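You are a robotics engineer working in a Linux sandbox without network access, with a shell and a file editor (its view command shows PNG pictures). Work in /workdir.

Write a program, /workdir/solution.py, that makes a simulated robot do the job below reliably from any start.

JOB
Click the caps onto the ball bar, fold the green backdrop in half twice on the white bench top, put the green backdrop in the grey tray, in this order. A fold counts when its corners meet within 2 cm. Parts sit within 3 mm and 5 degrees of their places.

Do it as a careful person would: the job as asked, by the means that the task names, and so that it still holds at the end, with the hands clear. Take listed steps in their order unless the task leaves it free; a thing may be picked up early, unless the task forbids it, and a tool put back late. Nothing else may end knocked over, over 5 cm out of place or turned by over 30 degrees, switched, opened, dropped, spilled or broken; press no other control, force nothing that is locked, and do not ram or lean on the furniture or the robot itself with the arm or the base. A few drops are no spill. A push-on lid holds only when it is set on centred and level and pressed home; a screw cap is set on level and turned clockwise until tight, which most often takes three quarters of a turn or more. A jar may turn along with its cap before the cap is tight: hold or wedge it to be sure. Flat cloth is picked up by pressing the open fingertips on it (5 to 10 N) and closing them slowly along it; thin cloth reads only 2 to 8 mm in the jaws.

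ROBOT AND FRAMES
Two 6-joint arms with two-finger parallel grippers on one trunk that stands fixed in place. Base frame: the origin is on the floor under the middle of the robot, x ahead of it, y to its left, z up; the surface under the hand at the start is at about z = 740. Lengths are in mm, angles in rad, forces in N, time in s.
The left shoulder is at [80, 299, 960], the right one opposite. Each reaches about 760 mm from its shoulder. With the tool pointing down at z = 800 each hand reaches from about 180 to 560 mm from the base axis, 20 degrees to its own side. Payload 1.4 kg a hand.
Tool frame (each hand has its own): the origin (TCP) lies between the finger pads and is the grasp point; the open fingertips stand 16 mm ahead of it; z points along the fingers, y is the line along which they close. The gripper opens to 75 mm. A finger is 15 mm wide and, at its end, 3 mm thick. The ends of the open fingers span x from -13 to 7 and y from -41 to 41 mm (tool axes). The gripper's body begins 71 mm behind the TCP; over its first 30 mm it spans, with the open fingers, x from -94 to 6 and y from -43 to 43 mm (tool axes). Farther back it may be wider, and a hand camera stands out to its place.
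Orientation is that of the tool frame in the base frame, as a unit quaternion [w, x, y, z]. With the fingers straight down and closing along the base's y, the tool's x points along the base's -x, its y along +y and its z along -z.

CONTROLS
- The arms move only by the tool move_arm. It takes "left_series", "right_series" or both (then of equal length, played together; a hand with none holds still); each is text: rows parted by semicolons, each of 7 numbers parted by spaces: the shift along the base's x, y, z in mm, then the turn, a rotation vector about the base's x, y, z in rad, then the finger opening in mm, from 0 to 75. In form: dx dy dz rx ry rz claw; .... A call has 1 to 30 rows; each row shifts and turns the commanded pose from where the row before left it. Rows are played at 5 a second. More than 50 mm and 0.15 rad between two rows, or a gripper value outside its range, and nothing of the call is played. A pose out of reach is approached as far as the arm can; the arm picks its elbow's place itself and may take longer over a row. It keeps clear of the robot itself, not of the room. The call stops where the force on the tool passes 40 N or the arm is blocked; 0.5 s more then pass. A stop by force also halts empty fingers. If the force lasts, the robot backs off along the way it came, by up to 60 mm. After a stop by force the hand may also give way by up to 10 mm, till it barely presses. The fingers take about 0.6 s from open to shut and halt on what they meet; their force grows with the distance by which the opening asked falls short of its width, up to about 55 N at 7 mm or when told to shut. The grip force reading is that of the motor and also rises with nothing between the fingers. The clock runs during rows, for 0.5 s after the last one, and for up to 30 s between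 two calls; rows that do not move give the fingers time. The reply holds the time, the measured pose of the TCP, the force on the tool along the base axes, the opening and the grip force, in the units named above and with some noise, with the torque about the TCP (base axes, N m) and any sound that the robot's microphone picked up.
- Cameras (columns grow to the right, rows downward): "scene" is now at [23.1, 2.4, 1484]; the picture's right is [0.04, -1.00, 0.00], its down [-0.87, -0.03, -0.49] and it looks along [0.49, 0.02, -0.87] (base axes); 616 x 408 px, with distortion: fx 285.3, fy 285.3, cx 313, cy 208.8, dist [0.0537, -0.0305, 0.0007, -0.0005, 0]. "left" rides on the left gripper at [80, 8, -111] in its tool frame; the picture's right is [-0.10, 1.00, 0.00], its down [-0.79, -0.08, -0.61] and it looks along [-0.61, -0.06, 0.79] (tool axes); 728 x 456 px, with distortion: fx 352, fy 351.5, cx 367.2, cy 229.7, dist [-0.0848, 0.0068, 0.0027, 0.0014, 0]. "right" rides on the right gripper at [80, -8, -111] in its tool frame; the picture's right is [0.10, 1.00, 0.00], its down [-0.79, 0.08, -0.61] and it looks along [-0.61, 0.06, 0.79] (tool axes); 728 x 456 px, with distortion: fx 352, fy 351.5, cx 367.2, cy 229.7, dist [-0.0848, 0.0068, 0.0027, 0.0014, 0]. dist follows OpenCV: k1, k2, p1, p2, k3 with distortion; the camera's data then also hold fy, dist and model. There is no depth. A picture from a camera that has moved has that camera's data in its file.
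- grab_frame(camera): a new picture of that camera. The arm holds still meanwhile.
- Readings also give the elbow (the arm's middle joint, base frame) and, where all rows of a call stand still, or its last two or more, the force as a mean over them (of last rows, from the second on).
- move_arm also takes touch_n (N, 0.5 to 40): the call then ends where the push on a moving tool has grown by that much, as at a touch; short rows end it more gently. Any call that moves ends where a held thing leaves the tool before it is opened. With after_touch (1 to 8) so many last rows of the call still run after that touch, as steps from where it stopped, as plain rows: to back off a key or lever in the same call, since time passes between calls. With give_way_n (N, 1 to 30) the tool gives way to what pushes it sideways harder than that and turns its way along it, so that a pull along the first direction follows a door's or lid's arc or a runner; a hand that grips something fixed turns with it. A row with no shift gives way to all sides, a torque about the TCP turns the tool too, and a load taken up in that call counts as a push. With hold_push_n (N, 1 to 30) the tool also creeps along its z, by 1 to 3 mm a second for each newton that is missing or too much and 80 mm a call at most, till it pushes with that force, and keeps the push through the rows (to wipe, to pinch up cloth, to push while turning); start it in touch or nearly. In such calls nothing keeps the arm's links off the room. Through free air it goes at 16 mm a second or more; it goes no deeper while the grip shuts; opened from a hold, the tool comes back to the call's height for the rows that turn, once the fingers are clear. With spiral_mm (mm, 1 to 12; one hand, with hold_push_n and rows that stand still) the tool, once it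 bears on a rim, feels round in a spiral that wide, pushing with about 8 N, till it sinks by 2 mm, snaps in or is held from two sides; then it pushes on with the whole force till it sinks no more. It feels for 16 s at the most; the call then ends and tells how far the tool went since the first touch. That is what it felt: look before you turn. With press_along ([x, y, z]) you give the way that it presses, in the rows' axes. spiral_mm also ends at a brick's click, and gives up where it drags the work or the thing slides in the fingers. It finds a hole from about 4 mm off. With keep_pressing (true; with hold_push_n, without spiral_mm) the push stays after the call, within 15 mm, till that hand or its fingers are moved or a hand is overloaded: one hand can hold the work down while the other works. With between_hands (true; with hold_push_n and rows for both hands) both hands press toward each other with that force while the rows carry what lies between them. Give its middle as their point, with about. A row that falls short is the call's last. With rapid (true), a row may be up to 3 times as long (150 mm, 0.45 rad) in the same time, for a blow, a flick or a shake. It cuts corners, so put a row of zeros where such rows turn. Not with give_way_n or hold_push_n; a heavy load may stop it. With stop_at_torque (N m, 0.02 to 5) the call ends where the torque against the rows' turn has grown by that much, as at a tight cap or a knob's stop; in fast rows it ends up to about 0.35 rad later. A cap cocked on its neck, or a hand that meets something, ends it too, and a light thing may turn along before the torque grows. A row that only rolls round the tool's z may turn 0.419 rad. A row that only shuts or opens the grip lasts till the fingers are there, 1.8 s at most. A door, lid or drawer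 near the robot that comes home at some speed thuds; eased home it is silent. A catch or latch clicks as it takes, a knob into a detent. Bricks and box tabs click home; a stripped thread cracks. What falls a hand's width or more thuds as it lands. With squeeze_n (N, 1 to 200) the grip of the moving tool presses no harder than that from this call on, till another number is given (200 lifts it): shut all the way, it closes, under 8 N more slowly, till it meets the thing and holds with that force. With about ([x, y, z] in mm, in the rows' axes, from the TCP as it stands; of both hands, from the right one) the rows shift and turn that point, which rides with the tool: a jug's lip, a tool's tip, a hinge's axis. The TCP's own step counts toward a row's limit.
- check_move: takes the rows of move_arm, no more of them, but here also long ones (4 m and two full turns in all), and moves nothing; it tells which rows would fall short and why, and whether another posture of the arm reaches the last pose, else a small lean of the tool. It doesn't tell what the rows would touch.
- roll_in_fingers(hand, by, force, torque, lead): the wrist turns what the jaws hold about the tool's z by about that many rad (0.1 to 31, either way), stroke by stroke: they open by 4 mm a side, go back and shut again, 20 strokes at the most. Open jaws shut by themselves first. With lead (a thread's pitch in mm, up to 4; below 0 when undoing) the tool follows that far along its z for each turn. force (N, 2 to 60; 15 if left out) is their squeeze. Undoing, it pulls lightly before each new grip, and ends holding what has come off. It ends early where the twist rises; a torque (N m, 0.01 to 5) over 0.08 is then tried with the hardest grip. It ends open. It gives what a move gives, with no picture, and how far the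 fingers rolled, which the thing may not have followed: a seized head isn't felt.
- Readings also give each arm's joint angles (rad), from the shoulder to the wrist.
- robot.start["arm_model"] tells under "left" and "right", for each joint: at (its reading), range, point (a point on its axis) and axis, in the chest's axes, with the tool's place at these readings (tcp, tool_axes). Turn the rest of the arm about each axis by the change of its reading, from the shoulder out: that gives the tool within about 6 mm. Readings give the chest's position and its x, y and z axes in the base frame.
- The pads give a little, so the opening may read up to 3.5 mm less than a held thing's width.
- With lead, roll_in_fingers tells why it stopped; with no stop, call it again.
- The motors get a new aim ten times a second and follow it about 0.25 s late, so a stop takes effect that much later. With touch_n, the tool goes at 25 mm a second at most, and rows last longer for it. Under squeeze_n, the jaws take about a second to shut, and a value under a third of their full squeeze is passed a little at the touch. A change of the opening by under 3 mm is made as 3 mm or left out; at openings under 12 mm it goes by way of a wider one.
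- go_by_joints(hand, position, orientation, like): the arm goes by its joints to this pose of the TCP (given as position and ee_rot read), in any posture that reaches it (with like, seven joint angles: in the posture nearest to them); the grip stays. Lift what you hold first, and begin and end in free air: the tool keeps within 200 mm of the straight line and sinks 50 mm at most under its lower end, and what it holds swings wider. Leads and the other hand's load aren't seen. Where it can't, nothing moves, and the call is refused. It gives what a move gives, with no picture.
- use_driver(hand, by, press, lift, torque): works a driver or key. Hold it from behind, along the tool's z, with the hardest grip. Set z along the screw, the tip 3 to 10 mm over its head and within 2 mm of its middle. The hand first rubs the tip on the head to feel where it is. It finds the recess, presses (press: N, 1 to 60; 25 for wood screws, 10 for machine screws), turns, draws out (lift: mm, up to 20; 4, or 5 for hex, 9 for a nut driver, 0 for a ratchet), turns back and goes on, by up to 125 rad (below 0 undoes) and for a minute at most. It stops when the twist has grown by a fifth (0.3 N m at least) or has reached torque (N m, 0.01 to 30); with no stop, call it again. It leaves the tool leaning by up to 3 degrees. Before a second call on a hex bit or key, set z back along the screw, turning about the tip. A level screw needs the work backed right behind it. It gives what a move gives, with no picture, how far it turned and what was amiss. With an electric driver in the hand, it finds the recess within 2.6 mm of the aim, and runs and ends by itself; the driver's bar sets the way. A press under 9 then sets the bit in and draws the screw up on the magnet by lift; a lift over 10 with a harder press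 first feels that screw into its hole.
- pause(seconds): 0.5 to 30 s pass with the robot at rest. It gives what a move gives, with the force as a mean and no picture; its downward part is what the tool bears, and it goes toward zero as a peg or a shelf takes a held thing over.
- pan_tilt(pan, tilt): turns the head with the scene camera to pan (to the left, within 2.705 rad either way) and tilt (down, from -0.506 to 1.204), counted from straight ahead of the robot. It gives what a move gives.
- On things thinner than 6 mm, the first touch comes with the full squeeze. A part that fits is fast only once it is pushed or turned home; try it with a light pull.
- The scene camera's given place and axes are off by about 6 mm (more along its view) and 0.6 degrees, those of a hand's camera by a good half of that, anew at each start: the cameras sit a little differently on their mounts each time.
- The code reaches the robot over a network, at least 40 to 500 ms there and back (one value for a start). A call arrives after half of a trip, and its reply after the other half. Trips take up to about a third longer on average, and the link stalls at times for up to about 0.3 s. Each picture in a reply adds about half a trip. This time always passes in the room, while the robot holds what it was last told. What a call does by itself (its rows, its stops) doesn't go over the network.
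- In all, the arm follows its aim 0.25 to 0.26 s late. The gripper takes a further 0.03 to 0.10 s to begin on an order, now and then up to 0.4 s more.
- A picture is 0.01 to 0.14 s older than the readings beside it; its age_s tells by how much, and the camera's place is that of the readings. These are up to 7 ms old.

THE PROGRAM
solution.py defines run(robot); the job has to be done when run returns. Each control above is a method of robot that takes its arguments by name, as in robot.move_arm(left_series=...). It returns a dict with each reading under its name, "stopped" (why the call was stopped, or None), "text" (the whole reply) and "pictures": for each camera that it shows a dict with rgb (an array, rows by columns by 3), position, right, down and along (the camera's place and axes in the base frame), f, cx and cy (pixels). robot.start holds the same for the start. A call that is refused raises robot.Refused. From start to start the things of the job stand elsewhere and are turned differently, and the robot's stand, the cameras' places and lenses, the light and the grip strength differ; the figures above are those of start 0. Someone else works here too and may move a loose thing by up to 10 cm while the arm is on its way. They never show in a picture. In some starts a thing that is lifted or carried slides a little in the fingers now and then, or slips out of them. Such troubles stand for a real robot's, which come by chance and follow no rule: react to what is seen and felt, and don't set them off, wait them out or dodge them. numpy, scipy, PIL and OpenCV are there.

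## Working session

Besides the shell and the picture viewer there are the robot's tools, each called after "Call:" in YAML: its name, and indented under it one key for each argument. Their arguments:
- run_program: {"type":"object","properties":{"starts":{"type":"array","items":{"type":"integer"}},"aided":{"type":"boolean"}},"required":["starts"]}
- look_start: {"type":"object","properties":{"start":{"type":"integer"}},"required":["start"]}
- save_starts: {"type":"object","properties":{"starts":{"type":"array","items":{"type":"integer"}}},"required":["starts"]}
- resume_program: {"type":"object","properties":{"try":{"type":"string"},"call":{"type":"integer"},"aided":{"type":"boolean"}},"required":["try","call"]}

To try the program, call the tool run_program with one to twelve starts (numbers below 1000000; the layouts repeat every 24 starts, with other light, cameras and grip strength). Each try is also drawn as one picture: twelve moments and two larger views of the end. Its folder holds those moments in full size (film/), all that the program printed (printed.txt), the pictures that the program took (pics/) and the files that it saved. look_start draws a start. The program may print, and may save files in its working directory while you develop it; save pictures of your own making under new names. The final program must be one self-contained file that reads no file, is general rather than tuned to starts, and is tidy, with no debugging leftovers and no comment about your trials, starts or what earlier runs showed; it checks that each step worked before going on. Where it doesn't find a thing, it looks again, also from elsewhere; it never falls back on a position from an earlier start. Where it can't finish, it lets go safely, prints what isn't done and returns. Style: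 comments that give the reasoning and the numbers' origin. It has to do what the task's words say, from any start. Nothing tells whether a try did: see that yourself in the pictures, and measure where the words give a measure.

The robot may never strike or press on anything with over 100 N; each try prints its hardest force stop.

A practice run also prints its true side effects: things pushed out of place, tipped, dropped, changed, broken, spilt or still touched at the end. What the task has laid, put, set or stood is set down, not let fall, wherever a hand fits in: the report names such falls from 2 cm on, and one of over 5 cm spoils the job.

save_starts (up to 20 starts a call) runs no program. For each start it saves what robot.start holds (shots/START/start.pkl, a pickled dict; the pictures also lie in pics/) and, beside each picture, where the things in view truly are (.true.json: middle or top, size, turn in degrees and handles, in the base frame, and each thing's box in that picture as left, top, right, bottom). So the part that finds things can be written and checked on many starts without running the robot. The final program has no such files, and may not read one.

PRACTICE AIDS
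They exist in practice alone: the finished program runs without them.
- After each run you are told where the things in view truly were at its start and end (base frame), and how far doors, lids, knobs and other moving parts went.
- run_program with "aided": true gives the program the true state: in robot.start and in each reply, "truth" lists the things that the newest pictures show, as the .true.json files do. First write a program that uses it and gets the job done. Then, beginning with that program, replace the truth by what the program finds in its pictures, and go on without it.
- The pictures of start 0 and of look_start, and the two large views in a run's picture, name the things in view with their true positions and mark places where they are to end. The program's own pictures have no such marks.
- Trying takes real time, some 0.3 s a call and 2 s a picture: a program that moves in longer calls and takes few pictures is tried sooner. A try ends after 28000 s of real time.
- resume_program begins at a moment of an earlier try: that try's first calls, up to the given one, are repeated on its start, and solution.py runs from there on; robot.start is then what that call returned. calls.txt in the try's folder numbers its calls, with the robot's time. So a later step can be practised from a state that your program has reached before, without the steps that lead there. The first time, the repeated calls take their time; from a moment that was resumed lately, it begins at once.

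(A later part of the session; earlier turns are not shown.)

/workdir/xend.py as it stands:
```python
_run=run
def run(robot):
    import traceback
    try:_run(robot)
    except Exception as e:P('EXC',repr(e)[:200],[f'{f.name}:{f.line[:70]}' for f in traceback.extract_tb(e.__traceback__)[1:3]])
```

```bash
cd /workdir; ls; wc -l src/*; cat b.sh; cat build.py
```

```text
__pycache__
b.sh
build.py
cams.pkl
cl.sh
cm.py
cnt
cr.py
crop.py
dev.py
fing.pkl
fitcam.py
fiterr.py
fiterr0.py
fiterr2.py
fitfing.py
fitgeo.py
k0.py
kin.py
lay.py
lg.sh
lib.py
mont.py
p2.sh
pics
pk.sh
plan.py
runs
s2.sh
shots
show.sh
sn.sh
solution.py
src
src_bak_0330
start0
t1.py
t10.py
t11.py
t12.py
t13.py
t14.py
t15.py
t16.py
t17.py
t18.py
t19.py
t2.py
t20.py
t21.py
t22.py
t23.py
t24.py
t25.py
t26.py
t27.py
t28.py
t29.py
t3.py
t30.py
t31.py
t32.py
t33.py
t34.py
t35.py
t36.py
t37.py
t38.py
t4.py
t5.py
t6.py
t7.py
t8.py
t9.py
tab.py
v
vis.py
x1.py
x10.py
x11.py
x12.py
x13.py
x14.py
x15.py
x16.py
x17.py
x18.py
x19.py
x2.py
x20.py
x21.py
x22.py
x23.py
x24.py
x25.py
x26.py
x27.py
x28.py
x29.py
x3.py
x30.py
x31.py
x32.py
x33.py
x34.py
x35.py
x36.py
x37.py
x38.py
x39.py
x4.py
x40.py
x41.py
x42.py
x43.py
x44.py
x45.py
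x46.py
x47.py
x48.py
x49.py
x5.py
x50.py
x51.py
x52.py
x53.py
x54.py
x55.py
x56.py
x6.py
x7.py
x8.py
x9.py
xdev.py
xend.py
  151 src/a_base.py
  598 src/b_vision.py
  117 src/b_zroom.py
  376 src/c_motion.py
  401 src/d_caps.py
 1643 total
#!/bin/bash
cd /workdir; rm -f cnt; python3 build.py xdev.py $@ xend.py
import glob,sys,re
final='final' in sys.argv
s=''.join(open(f).read() for f in sorted(glob.glob('/workdir/src/[a-y]_*.py')))
if final:
    s=re.sub(r'(?ms)^[ ]*#DEV\{\n.*?#DEV\}\n','',s)
    s=''.join(l for l in s.splitlines(True) if '#DEV' not in l)
    open('/workdir/solution.py','w').write(s)
else:
    open('/workdir/lib.py','w').write(s)
    ex=[a for a in sys.argv[1:] if a.endswith('.py')]
    if ex or 'dev' in sys.argv: open('/workdir/solution.py','w').write(s+''.join('\n\n'+open(e).read() for e in ex))
```

```bash
cd /workdir; cat src/a_base.py src/b_zroom.py src/c_motion.py
```

```text
import cv2
import numpy as np
from scipy.spatial.transform import Rotation

# --------------------------------------------------------------------------------------
# Geometry. Lengths are in mm, angles in rad, and a pose is a pair (position, 3x3 axes).
# --------------------------------------------------------------------------------------

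BENCH_Z = 740.0
UP = np.array([0.0, 0.0, 1.0])
SIDE = {"left": 1.0, "right": -1.0}
DEG = np.pi / 180


class Failure(Exception):
    """A step of the job cannot be finished."""


def unit(v):
    v = np.asarray(v, float)
    return v / (np.linalg.norm(v, axis=-1, keepdims=True) + 1e-12)


def turn(rotvec):
    return Rotation.from_rotvec(rotvec).as_matrix()


def turn_between(start, end):
    """The rotation vector, in base axes, that takes the axes `start` to `end`."""
    return Rotation.from_matrix(end @ start.T).as_rotvec()


def turn_about(axis, angle):
    c, s = np.cos(angle), np.sin(angle)
    i, j = (axis + 1) % 3, (axis + 2) % 3
    m = np.eye(3)
    m[i, i], m[i, j], m[j, i], m[j, j] = c, -s, s, c
    return m


def level(angle):
    """The horizontal unit vector with this heading."""
    return np.array([np.cos(angle), np.sin(angle), 0.0])


def heading(v):
    return np.arctan2(v[1], v[0])


def tool_axes(yaw=0.0, lean=0.0, side=0.0):
    """Fingers down and closing along y, then leaned to the left, leaned forward and yawed."""
    return turn_about(2, yaw) @ turn_about(1, -lean) @ turn_about(0, side) @ np.diag([-1.0, 1, -1])


def shifted(pose, step):
    return pose[0] + step, pose[1]


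def blend(a, b, t):
    return a[0] + t * (b[0] - a[0]), turn(t * turn_between(a[1], b[1])) @ a[1]


def from_frame(frame, local):
    """Points given along, across and by height in a frame (x, y, heading) on the floor."""
    return np.asarray(local, float) @ turn_about(2, frame[2]).T + [frame[0], frame[1], 0]


def in_frame(frame, points):
    return (points - np.array([frame[0], frame[1], 0])) @ turn_about(2, frame[2])


def cylinder(centre, axis, radius, length, count=40):
    """Points on the two end circles of a cylinder."""
    u = unit(np.cross(axis, [0.31, 0.52, 0.8]))
    a = np.linspace(0, 2 * np.pi, count, endpoint=False)[:, None]
    ring = centre + radius * (np.cos(a) * u + np.sin(a) * np.cross(axis, u))
    return np.vstack([ring + axis * length / 2, ring - axis * length / 2])


def grid(*values):
    """All combinations of the values, one to a row."""
    return np.stack(np.meshgrid(*values, indexing="ij"), -1).reshape(-1, len(values)).astype(float)


def slopes(function, x, step):
    """A function's value at x and its Jacobian by forward differences."""
    value = function(x)
    return value, np.array([(function(x + d) - value) / h for d, h in zip(np.diag(step), step)]).T


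# --------------------------------------------------------------------------------------
# Kinematics. The link lengths and joint ranges are those of robot.start["arm_model"];
# its third, fixed joint is left out. The ranges of the elbow and the fifth joint are cut
# short, where the arm folds onto itself or the wrist's axes line up.
# --------------------------------------------------------------------------------------

UPPER_ARM = 264.0
FOREARM = np.array([245.0, 0.0, 60.0])
WRIST_LINK = 74.0
HAND_LINK = np.array([44.0, 0.0, 166.3])  # wrist centre to TCP, in tool axes
FLANGE_TO_TOOL = np.array([[0, 0, 1.0], [0, 1, 0], [-1, 0, 0]])
JOINT_LOW = np.array([-2.583, -1.536, 0.035, -1.536, 0.22, -2.059])
JOINT_HIGH = np.array([3.019, 2.059, 2.75, 1.536, 2.92, 2.059])
JOINT_MIDDLE = np.array([0.0, 0.4, 1.5, 1.1, 1.57, 0.0])


def arm_root(hand):
    return np.array([60.0, 300.0 * SIDE[hand], 960.0])


def arm_chain(hand, q):
    """A point on each joint's axis, the axes, and the tool's pose."""
    s = SIDE[hand]
    r = turn_about(2, -s * q[0])
    across = r[:, 1]
    shoulder = arm_root(hand) + 20 * r[:, 0]
    r = r @ turn_about(1, q[1])
    elbow = shoulder + UPPER_ARM * r[:, 2]
    r = r @ turn_about(1, q[2] - np.pi / 2)
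    pitch = elbow + r @ FOREARM
    r = r @ turn_about(1, q[3])
    wrist = pitch + WRIST_LINK * r[:, 0]
    tool = r @ turn_about(2, s * (q[4] - np.pi / 2)) @ turn_about(0, -s * q[5]) @ FLANGE_TO_TOOL
    points = np.array([arm_root(hand), shoulder, elbow, pitch, wrist, wrist])
    axes = np.array([-s * UP, across, across, across, s * r[:, 2], -s * tool[:, 2]])
    return points, axes, (wrist + tool @ HAND_LINK, tool)


def forward(hand, q):
    return arm_chain(hand, q)[2]


def inverse(hand, position, axes):
    """Elbow-up joint angles for one pose or many, and the reach left over (mm)."""
    s = SIDE[hand]
    w = position - axes @ HAND_LINK - arm_root(hand)
    azimuth = np.arctan2(w[..., 1], w[..., 0])
    c, n = np.cos(azimuth)[..., None], np.sin(azimuth)[..., None]
    outward = c * axes[..., 0, :] + n * axes[..., 1, :]
    sideways = c * axes[..., 1, :] - n * axes[..., 0, :]
    yaw = np.arcsin(np.clip(sideways[..., 2], -1, 1))
    roll = np.arctan2(sideways[..., 0], sideways[..., 1])
    pitch = np.pi / 2 + np.arctan2(-outward[..., 2], -axes[..., 2, 2])
    u = np.hypot(w[..., 0], w[..., 1]) - 20 - WRIST_LINK * np.cos(pitch)
    v = w[..., 2] + WRIST_LINK * np.sin(pitch)
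    a, b = UPPER_ARM, np.linalg.norm(FOREARM)
    bend = np.arccos(np.clip((u * u + v * v - a * a - b * b) / (2 * a * b), -1, 1))
    shoulder = np.arctan2(u, v) - np.arctan2(b * np.sin(bend), a + b * np.cos(bend))
    elbow = bend + np.arctan2(FOREARM[2], FOREARM[0])
    q = [-s * azimuth, shoulder, elbow, pitch - shoulder - elbow + np.pi / 2, np.pi / 2 + s * yaw, -s * roll]
    return np.stack(q, -1), a + b - np.hypot(u, v)


# --------------------------------------------------------------------------------------
# Clearances
# --------------------------------------------------------------------------------------

ARM_BALLS = 15  # how many of body_balls belong to the arm's links


def hand_balls(hand, opening):
    """Rows (x, y, z, radius), in tool axes, of points and balls that outline a gripper."""
    balls = [[x, s * (opening / 2 + depth), z, 0] for s in (1, -1) for z, back, thickness in FINGER_SECTIONS
             for x in np.linspace(7, back, int((7 - back) / 16) + 2) for depth in ({thickness, 1} if z < 0 else {thickness})]
    balls += [[x, y, z, 0] for x in (6, -27, -60, -94) for y in (-45, -22, 0, 22, 45) for z in (-64, -100)]
    s = SIDE[hand]
    balls += [[87, 9 * s, -120, 18], [55, 5 * s, -121, 7], [25, 3 * s, -121, 7]]  # the camera on its stalk
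    return np.array(balls + [[-44, 0, -125, 32], [-44, 0, -166, 38]], float)


def body_balls(hand, pose, opening):
    """Centres and radii of the gripper's balls, then the arm's, for one pose or many."""
    position, axes = pose
    local = hand_balls(hand, opening)
    q = inverse(hand, position, axes)[0][..., None, :]
    # In the arm's upright plane, a point is the complex number (outward + i * upward).
    upper = 1j * np.exp(-1j * q[..., 1])
    fore = upper * np.exp(-1j * q[..., 2])
    elbow = 20 + UPPER_ARM * upper
    plane = np.concatenate([20 + UPPER_ARM * upper * np.linspace(0.2, 0.8, 5), elbow + fore * [25j, 40 + 45j],
                            elbow + fore * (np.linspace(40, FOREARM[0], 7) + 1j * FOREARM[2]),
                            elbow + fore * (FOREARM[0] + 1j * FOREARM[2] + 40 * np.exp(-1j * q[..., 3]))], -1)
    azimuth = -SIDE[hand] * q[..., 0]
    links = arm_root(hand) + np.stack([plane.real * np.cos(azimuth), plane.real * np.sin(azimuth), plane.imag], -1)
    centres = position[..., None, :] + local[:, :3] @ np.swapaxes(axes, -1, -2)
    return np.concatenate([centres, links], -2), np.r_[local[:, 3], [45] * 5, 68, 68, [42] * 7, 38]


def gap_between(first, second):
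    """The least distance between two sets of balls."""
    apart = np.linalg.norm(first[0][..., :, None, :] - second[0][..., None, :, :], axis=-1)
    return (apart - first[1][:, None] - second[1]).min((-1, -2))


def box_distance(points, low, high):
    out = np.maximum(np.asarray(low) - points, points - np.asarray(high))
    return np.minimum(out.max(-1), 0) + np.linalg.norm(np.maximum(out, 0), axis=-1)


def cylinder_distance(points, centre, axis, radius, length):
    along = (points - centre) @ axis
    across = np.sqrt(np.maximum(((points - centre) ** 2).sum(-1) - along ** 2, 0)) - radius
    along = np.abs(along) - length / 2
    return np.minimum(np.maximum(across, along), 0) + np.hypot(np.maximum(across, 0), np.maximum(along, 0))


# The room as measured in pictures, in the bar's frame (along it, across it, height).
BENCH_LOW, BENCH_HIGH = np.array([-180.0, -780]), np.array([410.0, 225])  # the part used for the job
RACK_CORNER = (-280.0, 190.0)
TRAY_HALF, TRAY_RIM = np.array([145.0, 125.0]), BENCH_Z + 25
# The robot's own platform, widened by the 10 mm that its motion planner keeps off it.
PLATFORM_LOW, PLATFORM_HIGH = (-500, -455, 784), (175, 455, 903)


class Room:
    """What the arms have to keep clear of."""

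    def __init__(self, calibration):
        self.calibration = calibration
        self.frame = None  # the bar's pose as first found; the furniture is placed by it
        self.caps = []  # the loose ones, as (centre, axis toward the open end)
        self.capped = set()
        self.tray = None  # (x, y, heading)

    def inside_bench(self, points):
        """How far points are inside the bench top's outline."""
        local = in_frame(self.frame, points)[..., :2]
        return np.minimum(local - BENCH_LOW, BENCH_HIGH - local).min(-1)

    def seat(self, ball):
        return from_frame(self.calibration.bar, [BALL_SPOTS[ball], 0, SEATED_Z])

    def distance(self, points, cap=None, ball=None):
        """From each point to the nearest thing on or behind the bench, but for one cap or ball."""
        local, slab = in_frame(self.frame, points), np.array([BAR_LENGTH / 2, BAR_WIDTH / 2, BAR_TOP])
        found = [BENCH_HIGH[0] - local[..., 0],  # the wall behind the bench
                 box_distance(in_frame(self.calibration.bar, points), -slab, slab)]
        found += [cylinder_distance(points, self.seat(k), UP, CAP_RADIUS, CAP_LENGTH) if k in self.capped else
                  cylinder_distance(points, self.seat(k) - 5 * UP, UP, COLLAR_RADIUS, CAP_LENGTH)
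                  for k in range(4) if k != ball]
        found += [cylinder_distance(points, *other, CAP_RADIUS, CAP_LENGTH) for other in self.caps if other is not cap]
        return np.min(found, 0)

    def clearance(self, hand, pose, opening, **spared):
        """How far the arm is from touching anything. The fingertips may go down to the bench.

        The farther a part is behind the fingertips, the less surely it is placed, so it is
        counted up to 6 mm larger.
        """
        centres, radii = body_balls(hand, pose, opening)
        radii = radii + 6 * np.clip(np.r_[(-hand_balls(hand, opening)[:, 2] - 10) / 60, np.ones(ARM_BALLS)], 0, 1)
        tips = np.r_[hand_balls(hand, opening)[:, 2] > 0, np.zeros(ARM_BALLS, bool)]
        height = centres[..., 2] - BENCH_Z
        gap = np.minimum(self.distance(centres, **spared), np.where(tips & (height > 1.5), height + 10, height)) - radii
        gripper = centres[..., :-ARM_BALLS, :]
        own = np.minimum(box_distance(gripper, PLATFORM_LOW, PLATFORM_HIGH),
                         cylinder_distance(gripper, arm_root(hand), UP, 66, 220)) - radii[:-ARM_BALLS]
        # The elbow may have to pass the rack closely. Its outline includes a margin, so a mm counts as four.
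        rack = box_distance(in_frame(self.frame, centres), (-2000, RACK_CORNER[1], 0), (RACK_CORNER[0], 2000, 2000)) - radii
        return np.minimum(np.minimum(gap, 4 * rack).min(-1), own.min(-1))

    def ease(self, hand, pose, opening, **spared):
        """For many poses, the least of: clearance, reach left over, and joint travel left (100 to a rad)."""
        q, spare = self.calibration.motor_angles(hand, pose)
        rating = np.minimum(spare, 100 * np.minimum(q - JOINT_LOW, JOINT_HIGH - q).min(-1))
        some = rating > 0
        rating[some] = np.minimum(rating[some], self.clearance(hand, (pose[0][some], pose[1][some]), opening, **spared))
        return rating


# --------------------------------------------------------------------------------------
# Motion
# --------------------------------------------------------------------------------------

STIFFNESS = np.array([80, 80, 80, 10, 10, 10]) * 1000.0  # N mm/rad, from pressing on the bench
ROW_SHIFT, ROW_TURN = 48.0, 0.145  # just inside move_arm's limits for a row
OPEN = 75.0
TURN_WEIGHT = 70.0  # mm of miss that a turn of 1 rad counts as
HEAD_TURNS = [(0.15, 1.03), (0.5, 0.95), (-0.2, 0.95)]  # (pan, tilt); the first shows all of the job
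# Raised high and pointing ahead, an arm hides nothing on the bench from the scene camera.
HOME = {hand: (np.array([400.0, 290 * s, 1150]), tool_axes(lean=50 * DEG)) for hand, s in SIDE.items()}


class Stopped(Exception):
    """A move was cut short by force, or fell short of its pose."""


def as_text(rows):
    return "; ".join(" ".join(f"{v:.5f}" for v in row) for row in rows)


class Arm:
    """One arm's readings, and what it was last told."""

    def __init__(self, hand, calibration, reply):
        self.hand, self.calibration = hand, calibration
        self.read(reply)
        self.goal = self.q  # the motor angles wanted
        self.lead = np.zeros(6)  # the command's lead over them
        self.told = forward(hand, self.q)  # move_arm's rows count from this pose
        self.adrift = False  # True while `told` is only a guess
        self.opening = OPEN

    def read(self, reply):
        self.q = np.delete(np.array(reply[self.hand + "_joint angles"], float), 2)
        self.width = float(reply[self.hand + "_grip_width"])
        self.force = np.array(reply[self.hand + "_wrist_force"], float)

    @property
    def band(self):
        """How far short of its command each joint stops, as measured in slow sweeps.

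        Every command leads the wanted angle by that much. At the shoulder and the elbow,
        the friction grows with the lever of the hand's weight.
        """
        points, _, (tip, _) = arm_chain(self.hand, self.goal)
        shoulder, elbow = np.linalg.norm(((points[4] + tip) / 2 - points[1:3])[:, :2], axis=1)
        return np.array([0.4, 0.25 + 0.0032 * shoulder, 0.35 + 0.0022 * elbow, 1.2, 1.05, 0.72]) * DEG

    @property
    def pull(self):
        """For each joint, from -1 to 1, which way its motor pulls."""
        return np.clip((self.goal + self.lead - self.q) / (0.5 * self.band), -1, 1)

    @property
    def pose(self):
        """Where the tool truly is."""
        return self.calibration.tool_pose(self.hand, self.q, self.pull)

    @property
    def target(self):
        """Where the tool is meant to be."""
        return self.calibration.tool_pose(self.hand, self.goal, np.clip(self.lead / self.band, -1, 1))

    def angles(self, pose):
        return self.calibration.motor_angles(self.hand, pose)[0]
< truncated lines 337-361 >
...  def __init__(self, robot):
        self.robot = robot
        self.calibration = Calibration()
        self.room = Room(self.calibration)
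        self.arms = {hand: Arm(hand, self.calibration, robot.start) for hand in SIDE}
        self.reply = robot.start
        self.clicks = 0
        self.head = None

    def note(self, reply):
        self.reply = reply
        self.clicks += "snap" in reply["text"] or "click" in reply["text"]
        for arm in self.arms.values():
            arm.read(reply)
        return reply

    def play(self, rows, **options):
        """Plays {hand: rows} together, splitting rows that are too long for move_arm."""
        count = max(len(series) for series in rows.values())
        table = np.array([list(series) + [np.r_[np.zeros(6), series[-1][6]]] * (count - len(series))
                          for series in rows.values()])
        size = np.maximum(np.linalg.norm(table[..., :3], axis=2) / ROW_SHIFT,
                          np.linalg.norm(table[..., 3:6], axis=2) / ROW_TURN)
        parts = np.maximum(np.ceil(size.max(0)), 1).astype(int)
        table[..., :6] /= parts[:, None]
        table = np.repeat(table, parts, axis=1)
        for first in range(0, table.shape[1], 30):
            series = {hand + "_series": as_text(part[first:first + 30]) for hand, part in zip(rows, table)}
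            self.note(self.robot.move_arm(**series, **options))
            if self.reply["stopped"] or "out of reach" in self.reply["text"]:
                # The robot has changed the commanded pose to about where the arm got to.
                for arm in (self.arms[hand] for hand in rows):
                    arm.lead = arm.lead * ("now the measured one" not in self.reply["text"])
                    arm.goal, arm.told, arm.adrift = arm.q, forward(arm.hand, arm.q + arm.lead), True
                raise Stopped(self.reply["stopped"] or "a pose was out of reach")

    def anchor(self, hand):
        """Makes the commanded pose known again; go_by_joints is the one absolute command."""
        arm = self.arms[hand]
        if arm.adrift:
            position, axes = forward(hand, arm.q)
            try:
                reply = self.robot.go_by_joints(
                    hand=hand, position=position.tolist(), like=np.insert(arm.q, 2, 0).tolist(),
                    orientation=np.roll(Rotation.from_matrix(axes).as_quat(), 1).tolist())
            except self.robot.Refused:
                return
            arm.goal, arm.lead, arm.told, arm.adrift = arm.q, np.zeros(6), (position, axes), bool(reply["stopped"])
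            self.note(reply)

    def follow(self, paths, opening=None, **options):
        """Follows {hand: motor angles for each row}."""
        self.play({hand: [self.arms[hand].step_to(q, self.arms[hand].opening if opening is None else opening)
                          for q in path] for hand, path in paths.items()}, **options)

    def line_path(self, hand, poses, step, start=None):
        """Motor angles along straight lines through these poses, `step` mm to a row."""
        arm, path = self.arms[hand], []
        here = arm.target if start is None else start
        for pose in poses:
            size = max(np.linalg.norm(pose[0] - here[0]), 300 * np.linalg.norm(turn_between(here[1], pose[1])))
            count = int(size / step) + 1
            path += [arm.angles(blend(here, pose, (k + 1) / count)) for k in range(count)]
            here = pose
        return path

    def line(self, hand, *poses, step=25.0, opening=None, **options):
        path = self.line_path(hand, poses, step)
        self.follow({hand: path + path[-1:]}, opening, **options)

    def joint_path(self, start, end):
        count = int(np.max(np.abs(end - start) / [0.07, 0.08, 0.08, 0.1, 0.12, 0.12])) + 1
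        return list(np.linspace(start, end, count + 1)[1:])

    def swing(self, goals, opening=None):
        """Moves in joint space to {hand: motor angles}."""
        for hand in goals:
            self.anchor(hand)
        self.follow({hand: self.joint_path(self.arms[hand].goal, q) + [q] for hand, q in goals.items()}, opening)

    def path_clearance(self, hand, path, opening, held=None, **spared):
        """For each step of a path, the clearance from the room and the other arm; `held` is a cap's centre in tool axes."""
        poses = [self.calibration.tool_pose(hand, q, 0.0) for q in path]
        poses = np.array([p for p, _ in poses]), np.array([r for _, r in poses])
        other = self.arms["left" if hand == "right" else "right"]
        gap = np.minimum(self.room.clearance(hand, poses, opening, **spared),
                         gap_between(body_balls(hand, poses, opening), body_balls(other.hand, other.pose, other.width)) - 30)
        if held is not None:
            centres = poses[0] + poses[1] @ held
            gap = np.minimum(gap, np.minimum(self.room.distance(centres, **spared), centres[:, 2] - BENCH_Z) - 32)
        return gap

    def allows(self, hand, path):
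        """Whether the robot's own planner would follow the path all the way."""
        here, rows = self.arms[hand].told, []
        for k in np.unique(np.linspace(0, len(path) - 1, 30).astype(int)):
            pose = forward(hand, path[k])
            rows.append(np.r_[pose[0] - here[0], turn_between(here[1], pose[1]), self.arms[hand].opening])
            here = pose
        try:
            text = self.robot.check_move(**{hand + "_series": as_text(rows)})["text"]
            if "fall short" in text: P("  CHECK", path[-1], [l[:300] for l in text.splitlines() if "short" in l])  #DEV
            return "fall short" not in text
        except self.robot.Refused:
            return True  # too long to be checked in one go

    def paths_to(self, hand, pose):
        """Ways to a pose in joint space: direct ones first, then higher ones, then roundabout ones."""
        arm = self.arms[hand]
        start, end, inward = arm.target, arm.angles(pose), np.array([0.2, 0, 0, 0, 0, 0])
        for detour in ("none", "inward", "home"):
            for rise, fall in ((0, 0), (0, 40), (40, 0), (40, 40), (90, 90), (150, 150)):
                a, b = (np.clip(arm.angles(shifted(p, h * UP)), JOINT_LOW + 0.03, JOINT_HIGH - 0.03)
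                        for p, h in ((start, rise), (pose, fall)))
                between = {"none": [], "inward": [a + inward, b + inward], "home": [arm.angles(HOME[hand])]}[detour]
                knots = [arm.goal, a, *between, b, end]
                yield [q for c, d in zip(knots, knots[1:]) if np.abs(d - c).max() > 0.02 for q in self.joint_path(c, d)] + [end]

    def travel(self, hand, pose, opening=None, held=None):
        """Takes the first way to a pose that keeps 20 mm clear, or as clear as its ends are; else the clearest."""
        self.anchor(hand)
        arm = self.arms[hand]
        width = max(arm.width, opening or 0)
        ends = self.path_clearance(hand, [arm.goal, arm.angles(pose)], width, held).min() - 2
        tight = []
        for path in self.paths_to(hand, pose):
            gap = self.path_clearance(hand, path, width, held).min()
            if gap < min(20, ends):
                tight.append((gap, path))
            elif self.allows(hand, path):
                return self.follow({hand: path}, opening)
        P("  TIGHT", ends, [round(g) for g, _ in tight], arm.goal, arm.angles(pose))  #DEV
        for gap, path in sorted(tight, key=lambda way: -way[0]):
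            if gap > 2 and self.allows(hand, path):
                return self.follow({hand: path}, opening)
        raise Stopped("there is no clear way")

    def back_off(self, hand):
        """Lifts a hand clear of whatever stopped it, as far as there is room."""
        arm = self.arms[hand]
        for _ in range(2):
            try:
                self.anchor(hand)
                pose = shifted(arm.target, 30 * UP)
                before, after = (self.room.ease(hand, (p[0][None], p[1][None]), arm.width)[0] for p in (arm.target, pose))
                if before < 20 and after > min(before, 2):
                    self.line(hand, pose)
            except Stopped:
                continue

    def go_home(self, *hands):
        for hand in hands:
            if np.linalg.norm(self.arms[hand].target[0] - HOME[hand][0]) > 40:
                self.travel(hand, HOME[hand])

    def settle(self, hand, pose=None, within=1.2, tries=14):
        """Trims the joints' commands until the tool is at the pose. Gives the miss in mm.

        A joint that is set moving stops again some 0.2 degrees off by chance, so each try
        moves only the set of joints that promises to leave the smallest miss.
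        """
        arm = self.arms[hand]
        pose = arm.target if pose is None else pose
        urge = np.zeros(6)  # extra lead for joints that did not budge
        for attempt in range(tries + 1):
            now = arm.pose
            miss = np.r_[pose[0] - now[0], TURN_WEIGHT * turn_between(now[1], pose[1])]
            if np.linalg.norm(miss) < within + 0.2 * attempt or attempt == tries:
                return np.linalg.norm(miss)
            points, axes, (tip, _) = arm_chain(hand, arm.q)
            effect = np.c_[np.cross(axes, tip - points), TURN_WEIGHT * axes].T
            choices = [(chosen, np.linalg.lstsq(effect * chosen, miss, rcond=None)[0]) for chosen in grid(*[(0, 1)] * 6)[1:]]
            chosen, step = min(choices, key=lambda c: np.sum((miss - effect @ c[1]) ** 2) + np.sum((0.15 * DEG * effect * c[0]) ** 2))
            before, held, way = arm.q, arm.goal + arm.lead - arm.q, np.sign(step)
            lead = way * np.maximum(held * way, 0.8 * arm.band) + urge * (held * way > 0) * way
            # The joints left alone get some slack, or they might jump on later.
            slack = np.clip(held, -0.6 * arm.band, 0.6 * arm.band)
            arm.goal, arm.lead = arm.q + step, np.clip(np.where(chosen, lead, slack), -2 * arm.band, 2 * arm.band)
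            self.play({hand: [arm.rows_to(arm.goal + arm.lead, arm.opening), np.r_[np.zeros(6), arm.opening]]})
            urge = 0.1 * arm.band * (chosen * (np.abs(arm.q - before) < 0.04 * DEG))
            self.misses = getattr(self, "misses", []) + [np.linalg.norm(miss)]  #DEV

    def grip(self, openings, rows=3, **options):
        for hand, opening in openings.items():
            self.arms[hand].opening = opening
        self.play({hand: [np.r_[np.zeros(6), opening]] * rows for hand, opening in openings.items()}, **options)

    def turn_head(self, pan, tilt):
        if self.head != (pan, tilt):
            self.head = pan, tilt
            self.note(self.robot.pan_tilt(pan=pan, tilt=tilt))

    def as_view(self, camera, picture):
        view = View(camera, picture)
        if camera in SIDE:
            arm = self.arms[camera]
            offset, facing = nominal_mount(camera)
            axes = view.read_pose[1] @ facing.T  # the camera's data have more digits than the readings
            view.q, view.pull = inverse(camera, view.read_pose[0] - axes @ offset, axes)[0], arm.pull
            view.hidden = view.cover(gripper_parts(arm.width), self.calibration.mount[camera], 4)
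        view.pose = self.calibration.camera_pose(view)
        return view

    def look(self, camera):
        reply = self.robot.grab_frame(camera=camera)
        self.clicks += "snap" in reply["text"] or "click" in reply["text"]
        view = self.as_view(camera, reply["pictures"][camera])
        view.truth = reply.get("truth")  #DEV
        self.views = getattr(self, "views", []) + [(view, set(self.room.capped))]  #DEV
        return view


# --------------------------------------------------------------------------------------
# Looking round
# --------------------------------------------------------------------------------------

def viewpoints(rig, hand, target, ranges):
    """Comfortable poses from which a hand's camera sees a point past its fingers, and the camera's places."""
    turns = grid(np.arange(-120, 121, 20), np.arange(-30, 61, 15), (-30, 0, 30)) * DEG
    axes = np.array([tool_axes(*row) for row in turns])[:, None]
    sights = np.array([reach * unit([-0.36, across, 1]) for reach in ranges for across in (-0.35, 0, 0.35)])
    eyes = (target - (axes @ sights[..., None])[..., 0]).reshape(-1, 3)
    axes = np.repeat(axes, len(sights), 1).reshape(-1, 3, 3)
    positions = eyes - axes @ rig.calibration.mount[hand][0]
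    good = (rig.room.ease(hand, (positions, axes), OPEN) > 14) & (positions[:, 2] > BENCH_Z + 100)
    return (positions[good], axes[good]), eyes[good]


def track_bar(rig, view, unsure=()):
    """Learns from the bar in a view. If it is not where it was, finds it anew. True if it was seen."""
    calibration, capped = rig.calibration, rig.room.capped
    if calibration.see_bar(view, capped, unsure):
        return True
    found = find_bar(view)
    if found is None:
        return False
    state, cov = calibration.x.copy(), calibration.cov.copy()
    calibration.set_landmark("bar", found, [12, 12, 3 * DEG])
    if calibration.see_bar(view, capped, unsure):
        return True
    calibration.x, calibration.cov = state, cov
    return False


def calibrate(rig, hand, target, learn, count, ranges, turns=np.inf):
    """Pictures a landmark from postures as unlike each other as can be; `learn` takes each view."""
    (positions, axes), _ = viewpoints(rig, hand, target, ranges)
    angles = rig.arms[hand].angles((positions, axes))
    novelty = np.where(np.abs(angles - JOINT_MIDDLE).max(1) < turns, 9 - np.linalg.norm(angles - JOINT_MIDDLE, axis=1), 0)
    used = 0
    for _ in range(2 * count):
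        if used == count or not novelty.any():
            break
        k = novelty.argmax()
        novelty = np.minimum(novelty, np.linalg.norm(angles - angles[k], axis=1))
        try:
            rig.travel(hand, (positions[k], axes[k]), OPEN)
        except Stopped:
            rig.anchor(hand)
            continue
        used += bool(learn(rig.look(hand)))
    if used < count / 2:
        raise Failure(f"the {hand} arm could not be calibrated")


def get_bearings(rig):
    """Fits the hand cameras' mounts, finds the bar and calibrates the left arm on it."""
    calibration = rig.calibration
    for hand in SIDE:
        calibration.mount[hand] = fit_mount(View(hand, rig.robot.start["pictures"][hand]))[0]
    rig.swing({hand: rig.arms[hand].angles(HOME[hand]) for hand in SIDE})  # straight up, into free air
    for pan, tilt in HEAD_TURNS:
        rig.turn_head(pan, tilt)
        view = rig.look("scene")
        found = find_bar(view)
        if found is not None:
            calibration.set_landmark("bar", found, [15, 15, 3 * DEG])
            if calibration.see_bar(view):
                break
    else:
        raise Failure("the ball bar was not found")
    rig.room.frame = calibration.bar.copy()
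    calibrate(rig, "left", raised(calibration.bar, BAR_TOP), lambda view: track_bar(rig, view), 7, (290, 360), 1.3)
    rig.room.frame = calibration.bar.copy()
```

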